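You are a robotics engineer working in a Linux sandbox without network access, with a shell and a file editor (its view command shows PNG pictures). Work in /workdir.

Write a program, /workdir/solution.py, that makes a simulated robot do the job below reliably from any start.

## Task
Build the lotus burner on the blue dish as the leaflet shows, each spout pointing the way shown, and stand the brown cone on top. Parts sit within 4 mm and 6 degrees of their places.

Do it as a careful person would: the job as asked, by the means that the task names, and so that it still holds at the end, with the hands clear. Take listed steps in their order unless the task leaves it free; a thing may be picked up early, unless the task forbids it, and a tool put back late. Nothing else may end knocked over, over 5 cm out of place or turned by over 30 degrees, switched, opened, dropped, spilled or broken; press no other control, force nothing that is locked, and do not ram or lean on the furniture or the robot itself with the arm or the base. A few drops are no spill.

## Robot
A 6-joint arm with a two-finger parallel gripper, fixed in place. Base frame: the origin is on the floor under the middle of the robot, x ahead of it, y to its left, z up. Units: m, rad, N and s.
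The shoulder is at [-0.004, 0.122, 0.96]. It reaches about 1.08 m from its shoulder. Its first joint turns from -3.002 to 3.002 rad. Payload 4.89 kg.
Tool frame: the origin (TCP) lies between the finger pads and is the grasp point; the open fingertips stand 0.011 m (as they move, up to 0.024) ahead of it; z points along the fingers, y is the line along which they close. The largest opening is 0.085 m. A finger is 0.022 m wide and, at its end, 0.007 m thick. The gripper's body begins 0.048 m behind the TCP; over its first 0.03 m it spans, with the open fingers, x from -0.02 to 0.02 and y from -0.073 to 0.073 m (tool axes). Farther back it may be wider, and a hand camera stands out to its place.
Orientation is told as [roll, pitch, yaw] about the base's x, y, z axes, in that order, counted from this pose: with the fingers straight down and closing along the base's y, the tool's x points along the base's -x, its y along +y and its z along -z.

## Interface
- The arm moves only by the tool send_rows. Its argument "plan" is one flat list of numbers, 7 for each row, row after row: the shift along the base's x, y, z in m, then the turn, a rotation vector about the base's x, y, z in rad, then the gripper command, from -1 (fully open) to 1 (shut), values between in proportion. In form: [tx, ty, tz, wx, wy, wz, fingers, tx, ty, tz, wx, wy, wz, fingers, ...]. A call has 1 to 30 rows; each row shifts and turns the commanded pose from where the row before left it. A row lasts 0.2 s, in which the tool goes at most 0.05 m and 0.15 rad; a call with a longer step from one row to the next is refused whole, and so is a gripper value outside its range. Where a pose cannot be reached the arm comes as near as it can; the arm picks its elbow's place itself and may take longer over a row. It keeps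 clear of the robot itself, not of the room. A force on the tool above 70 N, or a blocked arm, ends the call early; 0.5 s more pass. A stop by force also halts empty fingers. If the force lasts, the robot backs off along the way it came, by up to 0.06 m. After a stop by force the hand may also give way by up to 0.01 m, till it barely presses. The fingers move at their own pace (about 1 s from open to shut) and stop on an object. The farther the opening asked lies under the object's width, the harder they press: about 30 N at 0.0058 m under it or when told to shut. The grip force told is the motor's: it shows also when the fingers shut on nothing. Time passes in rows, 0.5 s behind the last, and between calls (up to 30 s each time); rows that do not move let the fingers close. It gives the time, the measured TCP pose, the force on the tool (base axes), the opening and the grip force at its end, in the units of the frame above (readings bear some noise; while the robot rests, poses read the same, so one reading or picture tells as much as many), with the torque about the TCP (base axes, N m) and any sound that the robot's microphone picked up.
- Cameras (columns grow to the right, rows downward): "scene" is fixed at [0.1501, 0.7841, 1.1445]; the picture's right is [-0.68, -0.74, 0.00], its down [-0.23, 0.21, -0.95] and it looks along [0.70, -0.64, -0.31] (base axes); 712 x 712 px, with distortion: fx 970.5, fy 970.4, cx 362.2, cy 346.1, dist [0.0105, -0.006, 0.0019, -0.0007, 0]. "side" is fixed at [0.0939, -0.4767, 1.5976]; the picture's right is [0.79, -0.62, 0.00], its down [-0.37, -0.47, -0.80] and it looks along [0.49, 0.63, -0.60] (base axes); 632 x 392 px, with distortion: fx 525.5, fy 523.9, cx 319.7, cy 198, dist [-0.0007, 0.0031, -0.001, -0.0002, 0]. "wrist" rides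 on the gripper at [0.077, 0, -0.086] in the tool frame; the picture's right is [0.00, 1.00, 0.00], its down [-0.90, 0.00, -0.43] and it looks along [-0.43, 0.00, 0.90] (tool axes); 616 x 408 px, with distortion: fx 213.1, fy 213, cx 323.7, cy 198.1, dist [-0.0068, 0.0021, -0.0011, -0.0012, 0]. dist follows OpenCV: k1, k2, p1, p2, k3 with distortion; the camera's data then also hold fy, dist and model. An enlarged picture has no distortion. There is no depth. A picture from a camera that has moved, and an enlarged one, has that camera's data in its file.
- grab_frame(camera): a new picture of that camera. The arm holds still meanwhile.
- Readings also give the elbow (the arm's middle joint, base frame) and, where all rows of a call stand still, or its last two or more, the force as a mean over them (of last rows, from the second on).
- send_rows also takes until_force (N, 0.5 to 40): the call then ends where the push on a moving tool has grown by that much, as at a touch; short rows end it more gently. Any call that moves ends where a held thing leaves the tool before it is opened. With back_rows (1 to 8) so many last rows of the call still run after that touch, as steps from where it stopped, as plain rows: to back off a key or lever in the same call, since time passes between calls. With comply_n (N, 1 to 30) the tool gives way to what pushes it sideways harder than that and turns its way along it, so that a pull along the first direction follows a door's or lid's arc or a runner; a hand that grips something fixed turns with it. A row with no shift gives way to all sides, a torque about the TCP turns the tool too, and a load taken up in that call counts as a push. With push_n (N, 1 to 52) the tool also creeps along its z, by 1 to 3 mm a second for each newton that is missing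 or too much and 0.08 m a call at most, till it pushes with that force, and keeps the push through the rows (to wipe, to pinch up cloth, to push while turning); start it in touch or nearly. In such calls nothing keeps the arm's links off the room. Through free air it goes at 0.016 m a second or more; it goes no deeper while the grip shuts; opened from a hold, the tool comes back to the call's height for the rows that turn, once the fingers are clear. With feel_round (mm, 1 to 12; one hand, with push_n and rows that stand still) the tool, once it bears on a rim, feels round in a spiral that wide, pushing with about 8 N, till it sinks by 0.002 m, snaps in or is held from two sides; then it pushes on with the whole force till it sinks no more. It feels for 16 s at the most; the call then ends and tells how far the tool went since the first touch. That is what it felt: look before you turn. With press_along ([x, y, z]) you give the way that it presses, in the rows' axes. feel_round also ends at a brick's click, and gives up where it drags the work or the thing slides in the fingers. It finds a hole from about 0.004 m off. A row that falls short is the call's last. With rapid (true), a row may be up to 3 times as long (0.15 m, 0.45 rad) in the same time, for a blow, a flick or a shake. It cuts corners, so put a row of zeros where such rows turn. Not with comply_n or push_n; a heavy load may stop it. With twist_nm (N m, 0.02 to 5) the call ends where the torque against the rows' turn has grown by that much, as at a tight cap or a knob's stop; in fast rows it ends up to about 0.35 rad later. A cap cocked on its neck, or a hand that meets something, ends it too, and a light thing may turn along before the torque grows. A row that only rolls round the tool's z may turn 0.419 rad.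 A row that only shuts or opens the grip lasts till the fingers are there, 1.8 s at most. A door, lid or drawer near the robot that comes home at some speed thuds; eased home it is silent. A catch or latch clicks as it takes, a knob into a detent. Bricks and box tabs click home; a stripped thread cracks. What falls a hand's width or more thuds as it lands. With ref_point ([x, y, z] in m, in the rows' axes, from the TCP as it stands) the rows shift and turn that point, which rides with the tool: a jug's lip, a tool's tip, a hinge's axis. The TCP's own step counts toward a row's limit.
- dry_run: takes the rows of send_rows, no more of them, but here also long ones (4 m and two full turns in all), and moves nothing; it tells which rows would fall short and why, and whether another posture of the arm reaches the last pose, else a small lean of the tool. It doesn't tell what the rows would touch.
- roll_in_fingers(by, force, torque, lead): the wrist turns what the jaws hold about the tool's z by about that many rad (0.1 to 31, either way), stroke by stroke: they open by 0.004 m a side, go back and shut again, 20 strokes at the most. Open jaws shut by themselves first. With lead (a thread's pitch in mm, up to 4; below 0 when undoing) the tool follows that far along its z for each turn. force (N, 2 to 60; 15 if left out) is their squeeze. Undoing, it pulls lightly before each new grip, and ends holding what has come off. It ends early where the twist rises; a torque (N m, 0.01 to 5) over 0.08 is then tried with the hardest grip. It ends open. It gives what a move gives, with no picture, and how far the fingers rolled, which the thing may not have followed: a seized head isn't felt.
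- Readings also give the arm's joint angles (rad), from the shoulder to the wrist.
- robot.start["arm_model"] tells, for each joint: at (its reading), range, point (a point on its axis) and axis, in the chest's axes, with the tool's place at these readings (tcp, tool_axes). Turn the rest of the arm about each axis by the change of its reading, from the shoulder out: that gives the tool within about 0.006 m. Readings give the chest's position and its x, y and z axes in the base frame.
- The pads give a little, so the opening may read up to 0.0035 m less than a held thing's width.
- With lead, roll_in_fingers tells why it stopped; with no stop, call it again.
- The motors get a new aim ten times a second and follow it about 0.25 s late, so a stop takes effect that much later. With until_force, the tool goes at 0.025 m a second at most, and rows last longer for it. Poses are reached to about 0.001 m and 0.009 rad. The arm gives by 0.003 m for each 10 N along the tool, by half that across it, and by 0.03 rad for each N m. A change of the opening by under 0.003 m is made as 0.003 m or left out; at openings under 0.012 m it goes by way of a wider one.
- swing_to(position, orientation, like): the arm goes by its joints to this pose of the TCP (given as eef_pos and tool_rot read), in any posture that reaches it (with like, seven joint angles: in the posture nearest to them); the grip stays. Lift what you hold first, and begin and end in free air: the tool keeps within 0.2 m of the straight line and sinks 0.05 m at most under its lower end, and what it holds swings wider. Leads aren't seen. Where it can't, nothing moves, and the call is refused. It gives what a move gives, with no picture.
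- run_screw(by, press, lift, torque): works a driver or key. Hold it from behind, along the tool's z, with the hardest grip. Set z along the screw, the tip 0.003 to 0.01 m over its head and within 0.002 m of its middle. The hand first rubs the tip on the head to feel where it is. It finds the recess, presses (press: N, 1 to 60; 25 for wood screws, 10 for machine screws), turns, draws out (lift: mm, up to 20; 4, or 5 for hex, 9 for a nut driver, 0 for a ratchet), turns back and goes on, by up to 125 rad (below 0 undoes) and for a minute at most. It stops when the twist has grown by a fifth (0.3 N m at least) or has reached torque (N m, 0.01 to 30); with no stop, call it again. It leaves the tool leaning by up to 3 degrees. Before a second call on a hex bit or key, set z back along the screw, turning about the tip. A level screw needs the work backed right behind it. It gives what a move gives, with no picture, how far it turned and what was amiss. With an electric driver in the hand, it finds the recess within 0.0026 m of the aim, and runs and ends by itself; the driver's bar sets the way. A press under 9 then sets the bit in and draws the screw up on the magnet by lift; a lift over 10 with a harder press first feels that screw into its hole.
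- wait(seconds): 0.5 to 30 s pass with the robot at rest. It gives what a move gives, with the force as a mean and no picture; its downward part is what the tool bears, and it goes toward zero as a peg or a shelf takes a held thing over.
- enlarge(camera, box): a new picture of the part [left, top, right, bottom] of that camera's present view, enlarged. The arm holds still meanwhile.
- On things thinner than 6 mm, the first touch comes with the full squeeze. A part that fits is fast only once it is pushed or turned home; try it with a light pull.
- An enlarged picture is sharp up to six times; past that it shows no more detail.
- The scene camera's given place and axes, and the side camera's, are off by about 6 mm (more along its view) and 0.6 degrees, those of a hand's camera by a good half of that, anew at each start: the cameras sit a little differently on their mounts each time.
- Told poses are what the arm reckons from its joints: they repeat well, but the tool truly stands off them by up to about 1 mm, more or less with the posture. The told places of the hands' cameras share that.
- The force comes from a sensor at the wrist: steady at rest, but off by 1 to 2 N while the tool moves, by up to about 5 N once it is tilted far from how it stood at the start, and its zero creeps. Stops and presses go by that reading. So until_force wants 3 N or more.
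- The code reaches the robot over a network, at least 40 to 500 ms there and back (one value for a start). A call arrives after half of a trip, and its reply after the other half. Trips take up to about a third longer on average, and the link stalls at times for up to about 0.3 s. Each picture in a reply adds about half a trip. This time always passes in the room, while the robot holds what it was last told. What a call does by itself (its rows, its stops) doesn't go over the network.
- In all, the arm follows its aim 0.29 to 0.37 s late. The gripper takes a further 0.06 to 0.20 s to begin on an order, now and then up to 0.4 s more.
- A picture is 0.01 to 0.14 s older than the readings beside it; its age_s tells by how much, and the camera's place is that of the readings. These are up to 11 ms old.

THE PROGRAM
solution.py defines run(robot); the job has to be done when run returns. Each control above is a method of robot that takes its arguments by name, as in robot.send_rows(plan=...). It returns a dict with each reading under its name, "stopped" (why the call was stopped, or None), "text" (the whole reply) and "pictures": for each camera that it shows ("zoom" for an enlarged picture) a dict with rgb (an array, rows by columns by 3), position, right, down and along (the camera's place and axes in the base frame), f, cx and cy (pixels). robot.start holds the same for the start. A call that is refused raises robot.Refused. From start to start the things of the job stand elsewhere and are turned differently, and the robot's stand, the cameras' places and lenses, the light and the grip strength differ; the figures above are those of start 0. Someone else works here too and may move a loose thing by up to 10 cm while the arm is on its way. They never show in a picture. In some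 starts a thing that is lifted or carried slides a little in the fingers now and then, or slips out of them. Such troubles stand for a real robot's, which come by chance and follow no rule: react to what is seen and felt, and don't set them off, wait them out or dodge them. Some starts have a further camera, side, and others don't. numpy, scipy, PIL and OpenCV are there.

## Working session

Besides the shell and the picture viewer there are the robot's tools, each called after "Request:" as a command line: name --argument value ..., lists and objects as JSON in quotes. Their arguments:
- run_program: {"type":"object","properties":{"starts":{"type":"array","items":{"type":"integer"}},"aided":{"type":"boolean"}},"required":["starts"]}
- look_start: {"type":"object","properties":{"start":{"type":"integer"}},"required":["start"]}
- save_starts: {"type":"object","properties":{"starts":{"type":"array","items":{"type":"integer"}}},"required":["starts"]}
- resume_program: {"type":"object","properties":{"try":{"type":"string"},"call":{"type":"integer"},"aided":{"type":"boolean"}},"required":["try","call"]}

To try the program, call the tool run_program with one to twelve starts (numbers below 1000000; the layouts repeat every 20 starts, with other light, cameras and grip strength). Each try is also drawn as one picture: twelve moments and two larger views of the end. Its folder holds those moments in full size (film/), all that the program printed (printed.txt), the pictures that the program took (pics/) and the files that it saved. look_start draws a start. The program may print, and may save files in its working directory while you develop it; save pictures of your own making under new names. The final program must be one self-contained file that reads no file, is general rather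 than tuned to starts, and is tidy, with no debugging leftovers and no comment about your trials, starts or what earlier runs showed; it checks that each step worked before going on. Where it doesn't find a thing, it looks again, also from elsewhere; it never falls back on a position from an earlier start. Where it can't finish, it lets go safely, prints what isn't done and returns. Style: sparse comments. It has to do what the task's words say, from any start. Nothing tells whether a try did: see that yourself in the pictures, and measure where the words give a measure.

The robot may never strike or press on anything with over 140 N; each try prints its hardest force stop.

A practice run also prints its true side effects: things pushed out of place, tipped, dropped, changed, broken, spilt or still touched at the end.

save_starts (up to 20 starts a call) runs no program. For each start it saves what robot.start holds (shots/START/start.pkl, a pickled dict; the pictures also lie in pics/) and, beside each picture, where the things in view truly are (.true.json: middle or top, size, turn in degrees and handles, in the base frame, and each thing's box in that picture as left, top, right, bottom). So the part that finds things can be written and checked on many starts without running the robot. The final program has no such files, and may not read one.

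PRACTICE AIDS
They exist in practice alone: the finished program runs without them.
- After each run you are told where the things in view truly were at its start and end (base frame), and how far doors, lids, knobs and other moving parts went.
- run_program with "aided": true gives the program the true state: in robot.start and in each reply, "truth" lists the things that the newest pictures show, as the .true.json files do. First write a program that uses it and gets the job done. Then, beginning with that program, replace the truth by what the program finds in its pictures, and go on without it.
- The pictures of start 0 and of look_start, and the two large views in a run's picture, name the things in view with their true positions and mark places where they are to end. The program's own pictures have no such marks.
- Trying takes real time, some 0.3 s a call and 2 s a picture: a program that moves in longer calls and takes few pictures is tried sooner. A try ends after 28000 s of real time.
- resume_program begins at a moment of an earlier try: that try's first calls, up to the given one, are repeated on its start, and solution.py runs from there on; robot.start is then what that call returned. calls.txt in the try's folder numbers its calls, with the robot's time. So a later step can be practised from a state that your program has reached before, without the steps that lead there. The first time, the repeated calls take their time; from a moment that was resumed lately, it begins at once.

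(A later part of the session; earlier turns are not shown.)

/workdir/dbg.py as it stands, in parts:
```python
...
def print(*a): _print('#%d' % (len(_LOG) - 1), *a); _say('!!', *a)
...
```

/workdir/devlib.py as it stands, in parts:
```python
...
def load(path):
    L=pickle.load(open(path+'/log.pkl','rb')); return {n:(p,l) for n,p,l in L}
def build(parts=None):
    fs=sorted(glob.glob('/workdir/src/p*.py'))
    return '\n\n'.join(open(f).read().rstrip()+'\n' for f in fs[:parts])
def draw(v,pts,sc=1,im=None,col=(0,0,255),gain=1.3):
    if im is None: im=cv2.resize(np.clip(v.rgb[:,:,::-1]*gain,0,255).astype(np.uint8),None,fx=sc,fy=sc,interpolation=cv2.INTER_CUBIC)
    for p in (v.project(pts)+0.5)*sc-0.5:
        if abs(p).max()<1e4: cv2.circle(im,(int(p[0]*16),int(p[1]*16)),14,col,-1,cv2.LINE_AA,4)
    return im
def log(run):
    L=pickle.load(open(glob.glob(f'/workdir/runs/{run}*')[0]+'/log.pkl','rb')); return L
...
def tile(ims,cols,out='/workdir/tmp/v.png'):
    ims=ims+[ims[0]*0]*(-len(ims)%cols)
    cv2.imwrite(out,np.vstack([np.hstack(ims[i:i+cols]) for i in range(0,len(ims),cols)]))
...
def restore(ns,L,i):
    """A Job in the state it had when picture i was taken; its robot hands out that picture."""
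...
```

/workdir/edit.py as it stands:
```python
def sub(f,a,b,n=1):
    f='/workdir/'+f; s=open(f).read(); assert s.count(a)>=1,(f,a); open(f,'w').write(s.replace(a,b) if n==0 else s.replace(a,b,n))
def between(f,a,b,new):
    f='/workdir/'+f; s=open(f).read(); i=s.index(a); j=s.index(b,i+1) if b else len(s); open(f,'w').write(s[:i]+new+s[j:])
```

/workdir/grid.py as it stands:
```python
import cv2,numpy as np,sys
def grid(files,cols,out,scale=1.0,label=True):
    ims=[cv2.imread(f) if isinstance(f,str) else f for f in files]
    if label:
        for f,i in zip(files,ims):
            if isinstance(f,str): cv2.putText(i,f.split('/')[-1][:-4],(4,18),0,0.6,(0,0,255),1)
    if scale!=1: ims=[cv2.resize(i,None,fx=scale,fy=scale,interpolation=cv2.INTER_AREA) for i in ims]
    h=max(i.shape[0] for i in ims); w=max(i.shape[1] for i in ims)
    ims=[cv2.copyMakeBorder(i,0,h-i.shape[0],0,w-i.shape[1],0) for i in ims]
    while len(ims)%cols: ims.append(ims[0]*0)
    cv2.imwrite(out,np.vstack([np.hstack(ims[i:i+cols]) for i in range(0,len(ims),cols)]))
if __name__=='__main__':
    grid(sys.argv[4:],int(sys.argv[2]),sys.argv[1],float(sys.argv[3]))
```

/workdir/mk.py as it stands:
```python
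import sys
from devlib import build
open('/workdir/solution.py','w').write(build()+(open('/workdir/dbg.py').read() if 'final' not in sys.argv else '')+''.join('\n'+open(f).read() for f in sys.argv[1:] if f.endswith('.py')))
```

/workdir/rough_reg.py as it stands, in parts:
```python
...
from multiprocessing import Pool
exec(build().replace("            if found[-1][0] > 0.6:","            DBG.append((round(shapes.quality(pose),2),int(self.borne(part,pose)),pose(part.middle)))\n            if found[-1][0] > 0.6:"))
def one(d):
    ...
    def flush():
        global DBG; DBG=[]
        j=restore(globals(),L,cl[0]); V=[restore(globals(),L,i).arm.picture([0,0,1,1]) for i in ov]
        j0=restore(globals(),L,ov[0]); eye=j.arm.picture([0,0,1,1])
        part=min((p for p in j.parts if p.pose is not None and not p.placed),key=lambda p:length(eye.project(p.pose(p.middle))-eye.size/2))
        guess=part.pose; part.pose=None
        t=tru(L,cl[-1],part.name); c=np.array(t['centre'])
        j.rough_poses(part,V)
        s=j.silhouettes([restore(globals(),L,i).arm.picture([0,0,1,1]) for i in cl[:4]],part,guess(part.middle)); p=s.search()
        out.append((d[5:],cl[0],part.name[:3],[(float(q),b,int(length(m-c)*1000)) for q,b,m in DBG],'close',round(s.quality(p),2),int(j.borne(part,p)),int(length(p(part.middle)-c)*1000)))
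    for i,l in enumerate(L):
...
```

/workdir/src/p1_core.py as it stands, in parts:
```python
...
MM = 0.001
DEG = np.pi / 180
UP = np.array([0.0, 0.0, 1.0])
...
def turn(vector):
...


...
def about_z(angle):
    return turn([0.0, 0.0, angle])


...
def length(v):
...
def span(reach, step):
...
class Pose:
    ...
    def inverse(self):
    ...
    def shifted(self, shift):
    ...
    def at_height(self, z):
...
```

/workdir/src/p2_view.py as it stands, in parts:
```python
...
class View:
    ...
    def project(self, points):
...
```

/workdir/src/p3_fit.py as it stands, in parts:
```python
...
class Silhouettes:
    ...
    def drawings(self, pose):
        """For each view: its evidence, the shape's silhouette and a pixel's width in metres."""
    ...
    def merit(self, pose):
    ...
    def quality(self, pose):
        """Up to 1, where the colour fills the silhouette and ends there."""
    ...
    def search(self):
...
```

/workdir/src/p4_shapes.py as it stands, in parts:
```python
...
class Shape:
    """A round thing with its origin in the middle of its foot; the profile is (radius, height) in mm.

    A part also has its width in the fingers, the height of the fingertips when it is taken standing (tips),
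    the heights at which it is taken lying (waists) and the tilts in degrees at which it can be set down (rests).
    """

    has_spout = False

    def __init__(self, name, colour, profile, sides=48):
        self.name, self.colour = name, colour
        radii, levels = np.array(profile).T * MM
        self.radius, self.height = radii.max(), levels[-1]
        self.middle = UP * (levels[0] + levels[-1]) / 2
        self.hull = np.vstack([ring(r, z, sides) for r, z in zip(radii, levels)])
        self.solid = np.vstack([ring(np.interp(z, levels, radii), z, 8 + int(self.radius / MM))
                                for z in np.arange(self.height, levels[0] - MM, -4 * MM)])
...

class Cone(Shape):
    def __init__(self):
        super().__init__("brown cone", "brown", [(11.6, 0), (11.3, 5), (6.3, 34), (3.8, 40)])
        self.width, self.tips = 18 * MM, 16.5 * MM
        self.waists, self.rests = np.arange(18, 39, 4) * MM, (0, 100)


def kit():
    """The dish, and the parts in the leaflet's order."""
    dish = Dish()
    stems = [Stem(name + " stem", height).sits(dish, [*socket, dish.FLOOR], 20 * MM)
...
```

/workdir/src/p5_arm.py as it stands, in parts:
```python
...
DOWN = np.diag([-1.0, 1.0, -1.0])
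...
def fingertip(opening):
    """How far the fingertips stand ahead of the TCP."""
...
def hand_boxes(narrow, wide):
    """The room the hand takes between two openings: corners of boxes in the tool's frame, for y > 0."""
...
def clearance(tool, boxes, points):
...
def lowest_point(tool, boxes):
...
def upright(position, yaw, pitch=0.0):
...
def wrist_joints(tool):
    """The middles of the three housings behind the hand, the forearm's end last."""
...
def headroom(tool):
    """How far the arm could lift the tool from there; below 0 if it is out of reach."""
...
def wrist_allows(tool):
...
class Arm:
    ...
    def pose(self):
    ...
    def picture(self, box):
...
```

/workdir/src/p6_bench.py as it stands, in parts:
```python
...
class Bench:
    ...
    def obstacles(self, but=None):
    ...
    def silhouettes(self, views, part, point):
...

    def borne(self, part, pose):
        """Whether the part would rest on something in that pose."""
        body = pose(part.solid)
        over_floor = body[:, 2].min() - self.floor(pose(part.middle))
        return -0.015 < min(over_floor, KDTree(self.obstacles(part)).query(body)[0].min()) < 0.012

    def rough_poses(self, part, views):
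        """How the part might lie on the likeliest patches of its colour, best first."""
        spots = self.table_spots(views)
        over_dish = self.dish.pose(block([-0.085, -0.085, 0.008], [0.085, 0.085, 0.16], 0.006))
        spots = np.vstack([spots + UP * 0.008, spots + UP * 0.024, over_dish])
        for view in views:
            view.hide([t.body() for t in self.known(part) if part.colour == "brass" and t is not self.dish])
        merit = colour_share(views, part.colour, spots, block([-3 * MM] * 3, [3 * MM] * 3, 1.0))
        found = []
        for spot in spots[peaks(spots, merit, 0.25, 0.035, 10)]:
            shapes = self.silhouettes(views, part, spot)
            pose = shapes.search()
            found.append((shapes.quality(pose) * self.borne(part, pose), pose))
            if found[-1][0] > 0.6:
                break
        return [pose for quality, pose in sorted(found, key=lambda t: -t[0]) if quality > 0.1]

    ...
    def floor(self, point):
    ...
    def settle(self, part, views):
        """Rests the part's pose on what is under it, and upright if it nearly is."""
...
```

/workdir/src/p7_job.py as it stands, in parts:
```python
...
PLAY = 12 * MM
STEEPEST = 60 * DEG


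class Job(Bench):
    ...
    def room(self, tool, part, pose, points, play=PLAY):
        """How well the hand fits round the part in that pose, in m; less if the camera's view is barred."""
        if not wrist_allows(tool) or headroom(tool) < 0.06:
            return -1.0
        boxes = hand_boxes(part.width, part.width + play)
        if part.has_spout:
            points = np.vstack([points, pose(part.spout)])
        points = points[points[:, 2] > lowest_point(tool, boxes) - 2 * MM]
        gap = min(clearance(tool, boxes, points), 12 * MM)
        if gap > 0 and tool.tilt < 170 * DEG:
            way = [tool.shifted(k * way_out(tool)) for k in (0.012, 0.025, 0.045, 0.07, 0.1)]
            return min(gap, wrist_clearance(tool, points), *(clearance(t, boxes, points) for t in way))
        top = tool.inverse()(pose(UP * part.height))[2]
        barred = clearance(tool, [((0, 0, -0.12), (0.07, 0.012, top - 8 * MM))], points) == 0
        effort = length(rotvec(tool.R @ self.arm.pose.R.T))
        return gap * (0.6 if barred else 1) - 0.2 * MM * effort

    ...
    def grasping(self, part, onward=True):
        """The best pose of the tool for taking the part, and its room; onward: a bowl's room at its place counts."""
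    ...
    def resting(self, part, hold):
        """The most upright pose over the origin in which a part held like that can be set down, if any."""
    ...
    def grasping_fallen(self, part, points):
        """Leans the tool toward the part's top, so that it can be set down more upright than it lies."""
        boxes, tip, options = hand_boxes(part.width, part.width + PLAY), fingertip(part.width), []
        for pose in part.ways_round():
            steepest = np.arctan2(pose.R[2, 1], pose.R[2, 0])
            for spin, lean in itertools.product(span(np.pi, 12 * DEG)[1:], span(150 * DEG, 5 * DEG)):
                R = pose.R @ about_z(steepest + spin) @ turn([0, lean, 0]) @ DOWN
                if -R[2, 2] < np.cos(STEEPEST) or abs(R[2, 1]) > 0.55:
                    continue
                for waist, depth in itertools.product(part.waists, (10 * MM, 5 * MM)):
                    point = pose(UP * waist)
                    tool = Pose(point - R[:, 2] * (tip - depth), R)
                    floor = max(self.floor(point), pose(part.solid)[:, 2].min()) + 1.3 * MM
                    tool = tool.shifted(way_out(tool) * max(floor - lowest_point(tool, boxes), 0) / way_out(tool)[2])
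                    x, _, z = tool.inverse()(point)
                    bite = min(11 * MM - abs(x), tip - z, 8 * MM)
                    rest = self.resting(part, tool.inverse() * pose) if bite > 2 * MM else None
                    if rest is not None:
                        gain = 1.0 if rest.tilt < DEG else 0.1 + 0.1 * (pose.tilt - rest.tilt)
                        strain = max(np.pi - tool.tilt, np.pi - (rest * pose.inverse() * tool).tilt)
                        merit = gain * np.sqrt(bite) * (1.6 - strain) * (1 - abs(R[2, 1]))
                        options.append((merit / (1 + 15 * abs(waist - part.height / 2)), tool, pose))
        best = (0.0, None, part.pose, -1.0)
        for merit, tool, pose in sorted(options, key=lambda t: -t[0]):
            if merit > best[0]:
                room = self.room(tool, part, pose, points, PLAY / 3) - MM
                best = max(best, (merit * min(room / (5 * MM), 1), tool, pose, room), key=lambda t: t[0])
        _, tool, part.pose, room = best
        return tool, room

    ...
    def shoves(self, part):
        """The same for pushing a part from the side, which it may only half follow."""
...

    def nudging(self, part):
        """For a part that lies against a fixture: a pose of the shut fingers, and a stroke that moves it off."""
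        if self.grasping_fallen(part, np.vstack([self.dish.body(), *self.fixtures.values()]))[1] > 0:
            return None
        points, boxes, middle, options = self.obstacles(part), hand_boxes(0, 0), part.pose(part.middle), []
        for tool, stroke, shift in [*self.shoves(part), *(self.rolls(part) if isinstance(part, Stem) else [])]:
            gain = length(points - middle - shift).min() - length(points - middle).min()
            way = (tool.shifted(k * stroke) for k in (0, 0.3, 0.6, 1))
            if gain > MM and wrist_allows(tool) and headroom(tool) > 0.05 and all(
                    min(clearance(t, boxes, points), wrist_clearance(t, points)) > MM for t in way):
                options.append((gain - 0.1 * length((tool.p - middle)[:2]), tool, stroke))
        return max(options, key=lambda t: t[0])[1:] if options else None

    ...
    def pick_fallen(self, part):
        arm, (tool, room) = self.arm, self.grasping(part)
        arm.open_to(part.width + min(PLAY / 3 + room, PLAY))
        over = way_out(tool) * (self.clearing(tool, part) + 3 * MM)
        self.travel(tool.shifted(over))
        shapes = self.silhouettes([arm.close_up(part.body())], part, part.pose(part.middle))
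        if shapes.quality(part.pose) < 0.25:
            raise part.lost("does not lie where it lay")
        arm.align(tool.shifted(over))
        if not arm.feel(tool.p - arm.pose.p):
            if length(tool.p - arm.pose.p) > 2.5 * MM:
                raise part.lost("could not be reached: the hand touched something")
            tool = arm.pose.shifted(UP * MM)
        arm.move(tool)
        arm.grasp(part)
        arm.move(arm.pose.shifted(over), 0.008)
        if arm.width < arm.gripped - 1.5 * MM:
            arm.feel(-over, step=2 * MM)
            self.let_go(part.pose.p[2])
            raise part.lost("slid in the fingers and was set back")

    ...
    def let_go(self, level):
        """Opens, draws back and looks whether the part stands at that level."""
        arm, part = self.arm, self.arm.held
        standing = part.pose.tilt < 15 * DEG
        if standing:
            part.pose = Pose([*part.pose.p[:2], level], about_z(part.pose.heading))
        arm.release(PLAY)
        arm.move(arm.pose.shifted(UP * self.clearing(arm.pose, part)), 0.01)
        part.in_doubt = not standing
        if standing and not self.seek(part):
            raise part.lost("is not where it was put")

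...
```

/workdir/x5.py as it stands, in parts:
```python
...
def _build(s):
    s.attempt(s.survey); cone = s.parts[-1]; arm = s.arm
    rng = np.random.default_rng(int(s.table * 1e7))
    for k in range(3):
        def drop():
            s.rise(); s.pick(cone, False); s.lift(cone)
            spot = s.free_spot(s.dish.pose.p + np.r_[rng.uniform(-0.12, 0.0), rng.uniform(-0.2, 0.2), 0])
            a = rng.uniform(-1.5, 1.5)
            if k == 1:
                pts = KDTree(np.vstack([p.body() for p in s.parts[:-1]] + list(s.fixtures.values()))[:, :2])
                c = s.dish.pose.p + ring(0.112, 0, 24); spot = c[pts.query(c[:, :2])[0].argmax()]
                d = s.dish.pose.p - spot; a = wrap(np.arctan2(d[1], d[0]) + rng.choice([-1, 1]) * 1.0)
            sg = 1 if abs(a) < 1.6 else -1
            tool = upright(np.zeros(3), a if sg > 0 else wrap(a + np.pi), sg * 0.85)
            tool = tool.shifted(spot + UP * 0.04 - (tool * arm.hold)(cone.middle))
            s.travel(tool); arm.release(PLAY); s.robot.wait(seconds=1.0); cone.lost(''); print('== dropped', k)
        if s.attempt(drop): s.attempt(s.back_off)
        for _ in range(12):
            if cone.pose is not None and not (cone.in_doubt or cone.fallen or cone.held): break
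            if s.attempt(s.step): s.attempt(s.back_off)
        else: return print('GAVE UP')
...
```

```bash
cd /workdir && python3 - <<'E'
from edit import *
between('src/p6_bench.py','    def borne(self','    def rough_poses','''    def credit(self, shapes, pose):
        """The quality of that pose, halved if the part would not rest on anything."""
        part = shapes.shape
        body = pose(part.solid)
        gap = min(body[:, 2].min() - self.floor(pose(part.middle)), KDTree(self.obstacles(part)).query(body)[0].min())
        return shapes.quality(pose) * (1 if abs(gap) < 0.012 else 0.5)

''')
sub('src/p6_bench.py','shapes.quality(pose) * self.borne(part, pose)','self.credit(shapes, pose)',0)
sub('rough_reg.py','(round(shapes.quality(pose),2),int(self.borne(part,pose)),','(round(found[-1][0],2),0,')
sub('rough_reg.py','int(j.borne(part,p))','round(j.credit(s,p),2)')
E
cat > t1.py <<'E'
from devlib import *
exec(build())
ims=[]
for d in glob.glob('runs/021*/log.pkl')+glob.glob('runs/020_start163/log.pkl')+glob.glob('runs/01[26]*/log.pkl'):
    L=pickle.load(open(d,'rb'))
    for i,l in enumerate(L):
        by=l[2].get('snap',{}).get('by',[])
        if l[0]=='enlarge' and 'pick_fallen' in by:
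            j=restore(globals(),L,i); v=j.arm.picture([0,0,1,1])
            part=min((p for p in j.parts if p.pose is not None and not p.placed),key=lambda p:length(v.project(p.pose(p.middle))-v.size/2))
            s=j.silhouettes([v],part,part.pose(part.middle)); e,dr,_=next(s.drawings(part.pose))
            print(d[5:17],i,part.name,round(s.quality(part.pose),2),round(e[dr>0].mean(),2))
            if len(ims)<12 and s.quality(part.pose)<e[dr>0].mean()-0.15: ims+=[cv2.resize(draw(v,part.body()),e.shape[::-1]),cv2.cvtColor(((e+1)*127).astype(np.uint8),cv2.COLOR_GRAY2BGR)]
if ims: tile(ims,4)
E
python3 t1.py
```

```text
021_start151 77 brown cone -1.0 -1.0
021_start151 114 brown cone -1.0 -1.0
021_start151 152 brown cone -1.01 -1.0
021_start151 189 brown cone -1.0 -1.0
021_start151 227 brown cone -1.07 -1.0
021_start151 265 brown cone -1.0 -1.0
021_start154 151 brown cone 0.91 0.92
021_start154 202 brown cone 0.91 0.91
021_start149 78 brown cone 0.85 0.93
021_start149 130 brown cone -0.07 0.54
021_start149 173 brown cone -1.1 -1.0
021_start149 207 brown cone -0.8 0.08
021_start149 240 brown cone -0.04 0.56
021_start149 283 brown cone -1.15 -0.84
021_start150 74 brown cone 0.74 0.76
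021_start150 150 brown cone 0.7 0.72
021_start150 192 brown cone 0.54 0.57
021_start150 201 brown cone -0.1 0.4
021_start150 229 brown cone 0.56 0.62
021_start150 263 brown cone 0.61 0.66
021_start150 337 brown cone -0.03 0.37
021_start150 346 brown cone 0.0 0.57
021_start150 386 brown cone 0.49 0.76
020_start163 345 brown cone 0.84 0.86
020_start163 886 brown cone -0.45 -0.41
```

View /workdir/tmp/v.png

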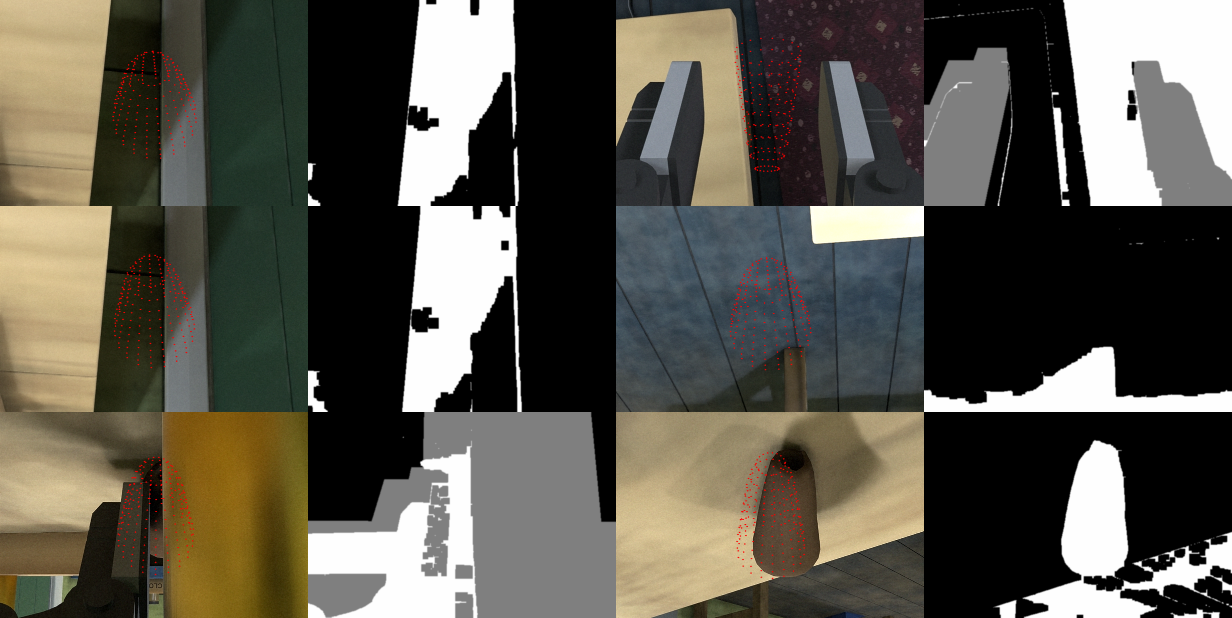

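```bash
cd /workdir && python3 - <<'E'
from edit import *
sub('src/p7_job.py','if shapes.quality(part.pose) < 0.25:','if shapes.merit(part.pose) <= 0:')
sub('src/p4_shapes.py','''    the heights at which it is taken lying (waists) and the tilts in degrees at which it can be set down (rests).
    """

    has_spout = False
''','''    the heights at which it is taken lying (waists), the angles between the fingers and its axis at which they
    hold it firmly (leans) and the tilts at which it can be set down (rests), both in degrees.
    """

    has_spout = False
    leans = range(0, 151, 5)
''')
between('src/p4_shapes.py','class Cone(Shape):','def kit','''class Cone(Shape):
    leans = (0, 5, 10, 15, 85, 90, 95, 100, 105)

    def __init__(self):
        super().__init__("brown cone", "brown", [(11.6, 0), (11.3, 5), (6.3, 34), (3.8, 40)])
        self.width, self.tips = 20 * MM, 16.5 * MM
        self.waists, self.rests = np.array([13, 16, 19]) * MM, (0, 26, 100)


''')
sub('src/p7_job.py','''STEEPEST = 60 * DEG
''','''STEEPEST = 60 * DEG
RIGHTS_ITSELF = 30 * DEG
''')
sub('src/p7_job.py','''            for spin, lean in itertools.product(span(np.pi, 12 * DEG)[1:], span(150 * DEG, 5 * DEG)):
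                R = pose.R @ about_z(steepest + spin) @ turn([0, lean, 0]) @ DOWN
''','''            for spin, lean, sign in itertools.product(span(np.pi, 12 * DEG)[1:], part.leans, (1, -1)):
                R = pose.R @ about_z(steepest + spin) @ turn([0, sign * lean * DEG, 0]) @ DOWN
''')
sub('src/p7_job.py','gain = 1.0 if rest.tilt < DEG else','gain = 1.0 if rest.tilt < RIGHTS_ITSELF else')
sub('src/p7_job.py','abs(waist - part.height / 2)','abs(waist - np.mean(part.waists))')
sub('src/p7_job.py','standing = part.pose.tilt < 15 * DEG','standing = part.pose.tilt < RIGHTS_ITSELF')
sub('src/p7_job.py','''        if not wrist_allows(tool) or headroom(tool) < 0.06:
''','''        if not wrist_allows(tool) or headroom(tool) < 0.06 or wrist_joints(tool)[:, 2].min() < self.table + 0.08:
''')
E
grep -n "heading" src/p7_job.py; cat > t1.py <<'E'
from devlib import *
exec(build())
for r,i in (('021_start149',78),('021_start154',151),('021_start154',202),('021_start150',150),('021_start150',386),('020_start163',345)):
    L=log(r); j=restore(globals(),L,i); part=j.parts[-1]
    tool,room=j.grasping(part)
    if tool is None: print(r,i,'none'); continue
    hold=tool.inverse()*part.pose; rest=j.resting(part,hold)
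    print(r,i,'lean',round(180-tool.tilt/DEG),'in part',round(180-hold.tilt/DEG),'room',round(room*1000,1),'foot in tool',hold.p*1000,'rest',round(rest.tilt/DEG),round(180-(rest*hold.inverse()).tilt/DEG), round(lowest_point(rest*hold.inverse(),hand_boxes(.02,.032))*1000,1))
E
python3 t1.py
```

```text
52:                           part.pose.heading + step * np.pi / 35)
112:        for heading, side in itertools.product(span(np.pi, 15 * DEG)[1:], range(4)):
113:            way = about_z(heading)[:, 0]
114:            tool = upright([*middle[:2], body[:, 2].min() + 6 * MM + fingertip(0)], heading + side * np.pi / 2)
226:            part.pose = Pose([*part.pose.p[:2], level], about_z(part.pose.heading))
256:        spin = 0.0 if part.has_spout else (goal.inverse() * part.pose).heading
021_start149 78 lean 13 in part 85 room 11.0 foot in tool [-14.98   0.    19.22] rest 26 59 6.1
021_start154 151 lean 14 in part 85 room 11.0 foot in tool [-14.98   0.    19.21] rest 26 59 6.1
021_start154 202 lean 12 in part 85 room 11.0 foot in tool [-15.14  -0.    18.9 ] rest 26 59 6.0
021_start150 150 lean 18 in part 85 room 2.3 foot in tool [-11.1   -0.    22.94] rest 26 59 4.7
021_start150 386 lean 15 in part 85 room 11.0 foot in tool [-14.77   0.    19.65] rest 26 59 6.1
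020_start163 345 lean 15 in part 85 room 11.0 foot in tool [-14.78   0.    19.61] rest 26 59 6.1
```

```bash
cd /workdir && python3 mk.py x5.py && python3 -c "import solution"
```

```text
(no output)
```

Request:
run_program --starts '[149,151,150,163]' --aided true

```text
start 149: the program ran to its end; ended at 363 s after 206 calls; force stops 0; side effects: none; picture: runs/022_start149/film.png
truly, at the start (base frame, m): short brass stem middle [0.656, 0.39, 0.763], turned -163.0 degrees; green leaf bowl middle [0.67, 0.184, 0.755], turned 99.0 degrees; medium brass stem middle [0.781, 0.42, 0.781], turned 90.0 degrees; yellow leaf bowl middle [0.698, 0.09, 0.755], turned -172.0 degrees; long brass stem middle [0.826, 0.42, 0.799], turned 90.0 degrees; pink leaf bowl middle [0.792, 0.085, 0.755], turned -169.0 degrees; brown smoke-fall cone middle [0.661, 0.428, 0.761], turned 2.0 degrees; blue pond dish middle [0.816, 0.255, 0.754], turned -90.0 degrees; sampler box lid flap middle [0.791, -0.118, 0.741], turned to 0.0 degrees (shut 90.0, open 0.0); sampler box left lid wing middle [0.69, -0.216, 0.741], turned to 0.0 degrees (shut 90.0, open 0.0)
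truly, at the end (base frame, m): short brass stem middle [0.656, 0.39, 0.763], turned -163.0 degrees; green leaf bowl middle [0.67, 0.184, 0.755], turned 99.0 degrees; medium brass stem middle [0.781, 0.42, 0.781], turned 90.0 degrees; yellow leaf bowl middle [0.698, 0.09, 0.755], turned -172.0 degrees; long brass stem middle [0.826, 0.42, 0.799], turned 90.0 degrees; pink leaf bowl middle [0.792, 0.085, 0.755], turned -169.0 degrees; brown smoke-fall cone middle [0.67, 0.305, 0.761], turned -34.0 degrees; blue pond dish middle [0.816, 0.255, 0.754], turned -90.0 degrees
truly, parts that move: sampler box lid flap turns from 90 (shut) to 0 (open) degrees: 0 at the start, 0 to 0 on the way, 0 at the end; sampler box left lid wing turns from 90 (shut) to 0 (open) degrees: 0 at the start, 0 to 0 on the way, 0 at the end; sampler box lid turns from 90 (shut) to 0 (open) degrees: 0 at the start, 0 to 0 on the way, 0 at the end; sampler box right lid wing turns from 90 (shut) to 0 (open) degrees: 0 at the start, 0 to 0 on the way, 0 at the end; sampler box back wall turns from 90 (shut) to 0 (open) degrees: -0 at the start, -0 to -0 on the way, -0 at the end; sampler box left back ear turns from 90 (shut) to 0 (open) degrees: 0 at the start, 0 to 0 on the way, 0 at the end; sampler box right back ear turns from 90 (shut) to 0 (open) degrees: 0 at the start, 0 to 0 on the way, 0 at the end; sampler box left side turns from 90 (shut) to 0 (open) degrees: 0 at the start, 0 to 0 on the way, 0 at the end
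#40 == dropped 0
#71 found brown cone 101 true 100 q 0.94 [ 0.7 -1.  -0.3
#85 lifted brown cone tilt 101 true 99 vs truth [-0.1 -1.   0.3]  waist 11
#93 before letting go brown cone tilt 26 true 20 vs truth [ 1.5 -1.2  0.4] 
#98 parked brown cone 0 true 0
#115 hold brown cone True [ 1.87 -0.04 -4.43] [ 0.04 -0.36  0.  ]
#116 the arm fell short
#126 parked brown cone 0 true 0
#147 == dropped 2
#178 found brown cone 99 true 100 q 0.93 [ 1.  -0.8 -0.4
#190 lifted brown cone tilt 99 true 99 vs truth [ 0.5 -0.7  0.4]  waist 14
#198 before letting go brown cone tilt 26 true 23 vs truth [-0.4  0.4  1. ] 
#203 parked brown cone 0 true 0
#206 Not done: short stem, medium stem, long stem, green bowl, yellow bowl, pink bowl, brown cone
#206 TRUE sho 204.7, med 205.4, lon 150.2, gre 153.0/-63, yel 212.7/42, pin 221.0/-73, bro 225.1
#206 cpu 44 calls 207

start 151: the program ran to its end; ended at 508 s after 304 calls; force stops 0; side effects: none; picture: runs/022_start151/film.png
truly, at the start (base frame, m): short brass stem middle [0.582, 0.134, 0.763], turned -53.0 degrees; green leaf bowl middle [0.648, 0.037, 0.755], turned 62.0 degrees; medium brass stem middle [0.69, 0.352, 0.781], turned 90.0 degrees; yellow leaf bowl middle [0.712, -0.075, 0.755], turned -84.0 degrees; long brass stem middle [0.735, 0.352, 0.799], turned 90.0 degrees; pink leaf bowl middle [0.609, 0.313, 0.755], turned -172.0 degrees; brown smoke-fall cone middle [0.561, 0.186, 0.761], turned -150.0 degrees; sampler box lid flap middle [0.703, -0.186, 0.741], turned to 0.0 degrees (shut 90.0, open 0.0); blue pond dish middle [0.726, 0.187, 0.754], turned -90.0 degrees; sampler box left lid wing middle [0.602, -0.285, 0.741], turned to 0.0 degrees (shut 90.0, open 0.0); sampler box lid middle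 [0.703, -0.288, 0.741], turned to 0.0 degrees (shut 90.0, open 0.0)
truly, at the end (base frame, m): short brass stem middle [0.582, 0.134, 0.763], turned -53.0 degrees; green leaf bowl middle [0.648, 0.037, 0.755], turned 62.0 degrees; medium brass stem middle [0.69, 0.352, 0.781], turned 90.0 degrees; yellow leaf bowl middle [0.712, -0.075, 0.755], turned -84.0 degrees; long brass stem middle [0.735, 0.352, 0.799], turned 90.0 degrees; pink leaf bowl middle [0.609, 0.313, 0.755], turned -172.0 degrees; brown smoke-fall cone middle [0.571, 0.234, 0.761], turned 163.0 degrees; blue pond dish middle [0.726, 0.187, 0.754], turned -90.0 degrees
truly, parts that move: sampler box lid flap turns from 90 (shut) to 0 (open) degrees: 0 at the start, 0 to 0 on the way, 0 at the end; sampler box left lid wing turns from 90 (shut) to 0 (open) degrees: 0 at the start, 0 to 0 on the way, 0 at the end; sampler box lid turns from 90 (shut) to 0 (open) degrees: 0 at the start, 0 to 0 on the way, 0 at the end; sampler box right lid wing turns from 90 (shut) to 0 (open) degrees: 0 at the start, 0 to 0 on the way, 0 at the end; sampler box back wall turns from 90 (shut) to 0 (open) degrees: -0 at the start, -0 to -0 on the way, -0 at the end; sampler box left back ear turns from 90 (shut) to 0 (open) degrees: 0 at the start, 0 to 0 on the way, 0 at the end; sampler box right back ear turns from 90 (shut) to 0 (open) degrees: 0 at the start, 0 to 0 on the way, 0 at the end; sampler box left side turns from 90 (shut) to 0 (open) degrees: 0 at the start, 0 to 0 on the way, 0 at the end
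#42 == dropped 0
#73 found brown cone 98 true 100 q 0.93 [ 0.7 -0.1 -0.2
#87 lifted brown cone tilt 98 true 99 vs truth [ 1.3 -0.1  0.7]  waist 14
#95 before letting go brown cone tilt 26 true 28 vs truth [ 1.  -0.7  3.2] 
#100 parked brown cone 0 true 0
#123 == dropped 1
#160 found short stem 0 true 0 q 0.69 [-0.5  0.4 -2. 
#167 found brown cone 0 true 0 q 0.83 [0.5 0.4 0. 
#188 == dropped 2
#219 found brown cone 97 true 100 q 0.92 [0.8 0.5 0. 
#234 lifted brown cone tilt 97 true 100 vs truth [1.2 0.1 0. ]  waist 17
#241 before letting go brown cone tilt 100 true 100 vs truth [ 0.6 -0.7 -0.5] 
#244 parked brown cone 100 true 100
#275 found brown cone 98 true 100 q 0.95 [ 1.4 -0.4 -0.1
#287 lifted brown cone tilt 98 true 100 vs truth [-0.1  0.6  0.1]  waist 15
#296 before letting go brown cone tilt 26 true 27 vs truth [ 0.6 -0.2 -0.3] 
#301 parked brown cone 0 true 0
#304 Not done: short stem, medium stem, long stem, green bowl, yellow bowl, pink bowl, brown cone
#304 TRUE sho 143.0, med 205.7, lon 150.4, gre 165.6/-100, yel 250.5/130, pin 220.4/-76, bro 231.9
#304 cpu 67 calls 305

start 150: the program ran to its end; ended at 325 s after 167 calls; force stops 0; side effects: none; picture: runs/022_start150/film.png
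truly, at the start (base frame, m): short brass stem middle [0.604, 0.214, 0.763], turned 78.0 degrees; green leaf bowl middle [0.826, 0.068, 0.755], turned 11.0 degrees; medium brass stem middle [0.718, 0.479, 0.781], turned 95.0 degrees; yellow leaf bowl middle [0.697, 0.115, 0.755], turned -61.0 degrees; long brass stem middle [0.762, 0.483, 0.799], turned 95.0 degrees; pink leaf bowl middle [0.833, 0.153, 0.755], turned -120.0 degrees; brown smoke-fall cone middle [0.658, 0.272, 0.761], turned -168.0 degrees; blue pond dish middle [0.768, 0.318, 0.754], turned -85.0 degrees
truly, at the end (base frame, m): short brass stem middle [0.604, 0.214, 0.763], turned 78.0 degrees; green leaf bowl middle [0.826, 0.068, 0.755], turned 11.0 degrees; medium brass stem middle [0.718, 0.479, 0.781], turned 95.0 degrees; yellow leaf bowl middle [0.697, 0.115, 0.755], turned -61.0 degrees; long brass stem middle [0.762, 0.483, 0.799], turned 95.0 degrees; pink leaf bowl middle [0.833, 0.153, 0.755], turned -120.0 degrees; brown smoke-fall cone middle [0.672, 0.3, 0.749], turned 54.0 degrees; blue pond dish middle [0.768, 0.318, 0.754], turned -85.0 degrees; burner leaflet middle [0.971, 0.276, 0.873], turned -84.0 degrees
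truly, parts that move: sampler box lid flap turns from 90 (shut) to 0 (open) degrees: 0 at the start, 0 to 0 on the way, 0 at the end; sampler box left lid wing turns from 90 (shut) to 0 (open) degrees: 0 at the start, 0 to 0 on the way, 0 at the end; sampler box lid turns from 90 (shut) to 0 (open) degrees: 0 at the start, 0 to 0 on the way, 0 at the end; sampler box right lid wing turns from 90 (shut) to 0 (open) degrees: 0 at the start, 0 to 0 on the way, 0 at the end; sampler box left back ear turns from 90 (shut) to 0 (open) degrees: 0 at the start, 0 to 0 on the way, 0 at the end; sampler box back wall turns from 90 (shut) to 0 (open) degrees: -0 at the start, -0 to -0 on the way, -0 at the end; sampler box right back ear turns from 90 (shut) to 0 (open) degrees: 0 at the start, 0 to 0 on the way, 0 at the end; sampler box left side turns from 90 (shut) to 0 (open) degrees: 0 at the start, 0 to 0 on the way, 0 at the end
#38 == dropped 0
#69 found brown cone 99 true 100 q 0.94 [ 0.9 -1.  -0.1
#82 lifted brown cone tilt 99 true 99 vs truth [ 0.4 -0.9  0.3]  waist 15
#87 before letting go brown cone tilt 26 true 19 vs truth [-0.1 -1.8 -0.6] 
#92 parked brown cone 0 true 0
#111 == dropped 1
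#142 found brown cone 98 true 100 q 0.89 [ 1.  -0.7  0.3
#143 the hand has no room to take the brown cone
#145 the hand has no room to take the brown cone
#147 the hand has no room to take the brown cone
#149 the hand has no room to take the brown cone
#151 the hand has no room to take the brown cone
#153 the hand has no room to take the brown cone
#155 the hand has no room to take the brown cone
#157 the hand has no room to take the brown cone
#159 the hand has no room to take the brown cone
#161 the hand has no room to take the brown cone
#163 the hand has no room to take the brown cone
#164 GAVE UP
#167 Not done: short stem, medium stem, long stem, green bowl, yellow bowl, pink bowl, brown cone
#167 TRUE sho 183.7, med 205.4, lon 150.4, gre 260.5/-156, yel 217.4/148, pin 214.1/-29, bro 195.9 tilt 100
#167 cpu 46 calls 168

start 163: the program ran to its end; ended at 303 s after 178 calls; force stops 0; side effects: none; picture: runs/022_start163/film.png
truly, at the start (base frame, m): short brass stem middle [0.711, 0.283, 0.763], turned 96.0 degrees; green leaf bowl middle [0.569, 0.011, 0.755], turned -38.0 degrees; medium brass stem middle [0.658, 0.336, 0.781], turned 93.0 degrees; yellow leaf bowl middle [0.653, -0.077, 0.755], turned -175.0 degrees; long brass stem middle [0.703, 0.338, 0.799], turned 93.0 degrees; pink leaf bowl middle [0.758, -0.087, 0.755], turned 180.0 degrees; brown smoke-fall cone middle [0.555, 0.242, 0.761], turned 61.0 degrees; blue pond dish middle [0.701, 0.173, 0.754], turned -87.0 degrees
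truly, at the end (base frame, m): short brass stem middle [0.711, 0.283, 0.763], turned 96.0 degrees; green leaf bowl middle [0.569, 0.011, 0.755], turned -38.0 degrees; medium brass stem middle [0.658, 0.336, 0.781], turned 93.0 degrees; yellow leaf bowl middle [0.653, -0.077, 0.755], turned -175.0 degrees; long brass stem middle [0.703, 0.338, 0.799], turned 93.0 degrees; pink leaf bowl middle [0.758, -0.087, 0.755], turned 180.0 degrees; brown smoke-fall cone middle [0.608, 0.155, 0.749], turned -137.0 degrees; blue pond dish middle [0.701, 0.173, 0.754], turned -87.0 degrees; burner leaflet middle [0.902, 0.188, 0.873], turned -88.0 degrees
truly, parts that move: sampler box lid flap turns from 90 (shut) to 0 (open) degrees: 0 at the start, 0 to 0 on the way, 0 at the end; sampler box lid turns from 90 (shut) to 0 (open) degrees: 0 at the start, 0 to 0 on the way, 0 at the end; sampler box left lid wing turns from 90 (shut) to 0 (open) degrees: 0 at the start, 0 to 0 on the way, 0 at the end; sampler box right lid wing turns from 90 (shut) to 0 (open) degrees: 0 at the start, 0 to 0 on the way, 0 at the end; sampler box back wall turns from 90 (shut) to 0 (open) degrees: -0 at the start, -0 to -0 on the way, -0 at the end; sampler box left back ear turns from 90 (shut) to 0 (open) degrees: 0 at the start, 0 to 0 on the way, 0 at the end; sampler box right back ear turns from 90 (shut) to 0 (open) degrees: 0 at the start, 0 to 0 on the way, 0 at the end; sampler box left side turns from 90 (shut) to 0 (open) degrees: 0 at the start, 0 to 0 on the way, 0 at the end
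#42 == dropped 0
#73 found brown cone 98 true 100 q 0.95 [ 0.6 -1.7  0.3
#88 lifted brown cone tilt 98 true 100 vs truth [ 0.4 -0.6  0.8]  waist 15
#96 before letting go brown cone tilt 26 true 26 vs truth [ 0.4 -0.8  1.5] 
#101 parked brown cone 0 true 0
#122 == dropped 1
#153 found brown cone 98 true 100 q 0.78 [ 0.4 -0.9  0.2
#154 the hand has no room to take the brown cone
#156 the hand has no room to take the brown cone
#158 the hand has no room to take the brown cone
#160 the hand has no room to take the brown cone
#162 the hand has no room to take the brown cone
#164 the hand has no room to take the brown cone
#166 the hand has no room to take the brown cone
#168 the hand has no room to take the brown cone
#170 the hand has no room to take the brown cone
#172 the hand has no room to take the brown cone
#174 the hand has no room to take the brown cone
#175 GAVE UP
#178 Not done: short stem, medium stem, long stem, green bowl, yellow bowl, pink bowl, brown cone
#178 TRUE sho 116.6, med 205.3, lon 149.8, gre 201.3/157, yel 248.5/36, pin 296.2/-87, bro 194.1 tilt 100
#178 cpu 47 calls 179
```

```bash
cd /workdir; cat > t1.py <<'E'
from devlib import *
exec(build())
ims=[]
for r,i in (('022_start150',142),('022_start163',153)):
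    L=log(r); k=[k for k in range(i-8,i+1) if L[k][0]=='enlarge']
    j=restore(globals(),L,k[-1]); part=j.parts[-1]
    V=[restore(globals(),L,x).arm.picture([0,0,1,1]) for x in k[-4:]]
    s=j.silhouettes(V,part,part.pose(part.middle)); part.pose=s.search(); j.settle(part,V)
    pickle.dump(([(t.pose.p,t.pose.R) for t in j.parts+[j.dish]]),open('tmp/%s.pkl'%r,'wb'))
    ims+=[cv2.resize(draw(v,part.body(),gain=1),(410,274)) for v in V[-3:]]
    points, boxes, middle = j.obstacles(part), hand_boxes(0, 0), part.pose(part.middle)
    print(r,(middle-j.dish.pose.p)*1000,part.pose.axis)
    for tool,stroke,shift in j.shoves(part):
        gain = length(points - middle - shift).min() - length(points - middle).min()
        c=[clearance(tool.shifted(k*stroke),boxes,points)*1000 for k in (0,.3,.6,1)]
        if gain>-0.003 and min(c)>0: print(round(np.arctan2(*stroke[1::-1])/DEG),round(gain*1000,1),np.array(c),wrist_allows(tool))
tile(ims,3)
E
python3 t1.py
```

```text
022_start150 [-95.09 -17.23   9.14] [ 0.47 -0.88 -0.13]
-75 0.1 [7.72 3.78 1.77 0.32] True
-75 0.1 [7.72 3.78 1.77 0.32] False
105 2.4 [2.15 0.92 0.32 0.32] False
105 2.4 [2.15 0.92 0.32 0.32] True
022_start163 [-93.47 -17.05   8.93] [ 0.55 -0.82 -0.14]
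```

View /workdir/tmp/v.png

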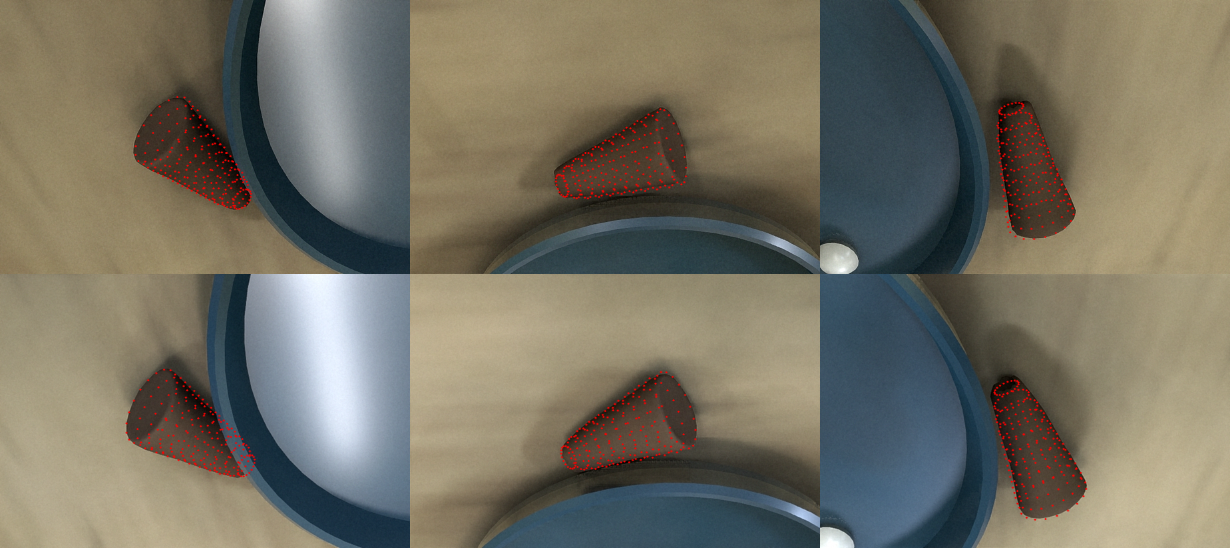

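```bash
cd /workdir && python3 - <<'E'
from edit import *
between('src/p7_job.py','        for heading, side in itertools','    def nudging','''        for heading, side, aside in itertools.product(span(np.pi, 15 * DEG)[1:], range(4), span(8 * MM, 4 * MM)):
            way, left, _ = about_z(heading).T
            tool = upright(middle + aside * left, heading + side * np.pi / 2)
            tool = tool.at_height(body[:, 2].min() + 6 * MM + fingertip(0))
            while clearance(tool.shifted(-3 * MM * UP), hand_boxes(0, 0), body) < 3 * MM:
                tool = tool.shifted(-2 * MM * way)
            yield tool, 40 * MM * way, (25 * MM - abs(aside)) * way

''')
sub('t1.py','if gain>-0.003 and min(c)>0','if gain>0.001 and min(c)>1')
E
time python3 t1.py
```

```text
022_start150 [-95.09 -17.23   9.14] [ 0.47 -0.88 -0.13]
-90 4.5 [5.81 5.11 5.11 5.62] True
-90 5.7 [2.16 1.11 1.11 1.62] True
-90 4.5 [7.71 7.11 7.11 7.19] True
-90 5.7 [3.99 3.11 3.11 3.21] True
-90 4.5 [5.81 5.11 5.11 5.62] True
-90 5.7 [2.16 1.11 1.11 1.62] True
-90 4.5 [7.71 7.11 7.11 7.19] True
-90 5.7 [3.99 3.11 3.11 3.21] True
105 3.8 [3.98 2.49 2.32 2.32] True
105 3.0 [7.89 6.45 6.32 6.32] True
105 3.8 [5.92 4.46 4.32 4.32] False
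105 3.0 [9.87 8.44 8.32 8.32] False
105 3.8 [3.98 2.49 2.32 2.32] True
105 3.0 [7.89 6.45 6.32 6.32] True
105 3.8 [5.92 4.46 4.32 4.32] True
105 3.0 [9.87 8.44 8.32 8.32] True
120 6.9 [2.97 2.97 3.2  6.2 ] False
120 6.9 [2.97 2.97 3.2  6.2 ] True
022_start163 [-93.47 -17.05   8.93] [ 0.55 -0.82 -0.14]
-90 4.3 [4.29 3.47 3.47 4.19] True
-90 4.3 [6.29 5.47 5.47 5.64] True
-90 5.6 [2.29 1.47 1.47 1.64] True
-90 4.3 [4.29 3.47 3.47 4.19] True
-90 4.3 [6.29 5.47 5.47 5.64] False
-90 5.6 [2.29 1.47 1.47 1.64] False
105 2.7 [6.51 4.91 4.7  4.87] True
105 3.9 [4.51 2.91 2.7  2.7 ] False
105 2.7 [8.29 6.91 6.7  6.7 ] False
105 2.7 [6.51 4.91 4.7  4.87] True
105 3.9 [4.51 2.91 2.7  2.7 ] True
105 2.7 [8.29 6.91 6.7  6.7 ] True
120 6.8 [1.48 1.48 1.63 4.28] True
120 6.8 [1.48 1.48 1.63 4.28] True
real	0m9.137s
user	0m9.196s
sys	0m0.140s
```

```bash
cd /workdir && sed -e 's/for k in range(3)/for k in range(2)/; s/if k == 1:/if True:/; s/            if s.attempt(s.step): s.attempt(s.back_off)/            w = s.attempt(s.step)\n            if w: s.attempt(s.back_off)\n            if w > 1: return/' x5.py > x6.py && python3 mk.py x6.py && python3 -c "import solution"
```

```text
(no output)
```

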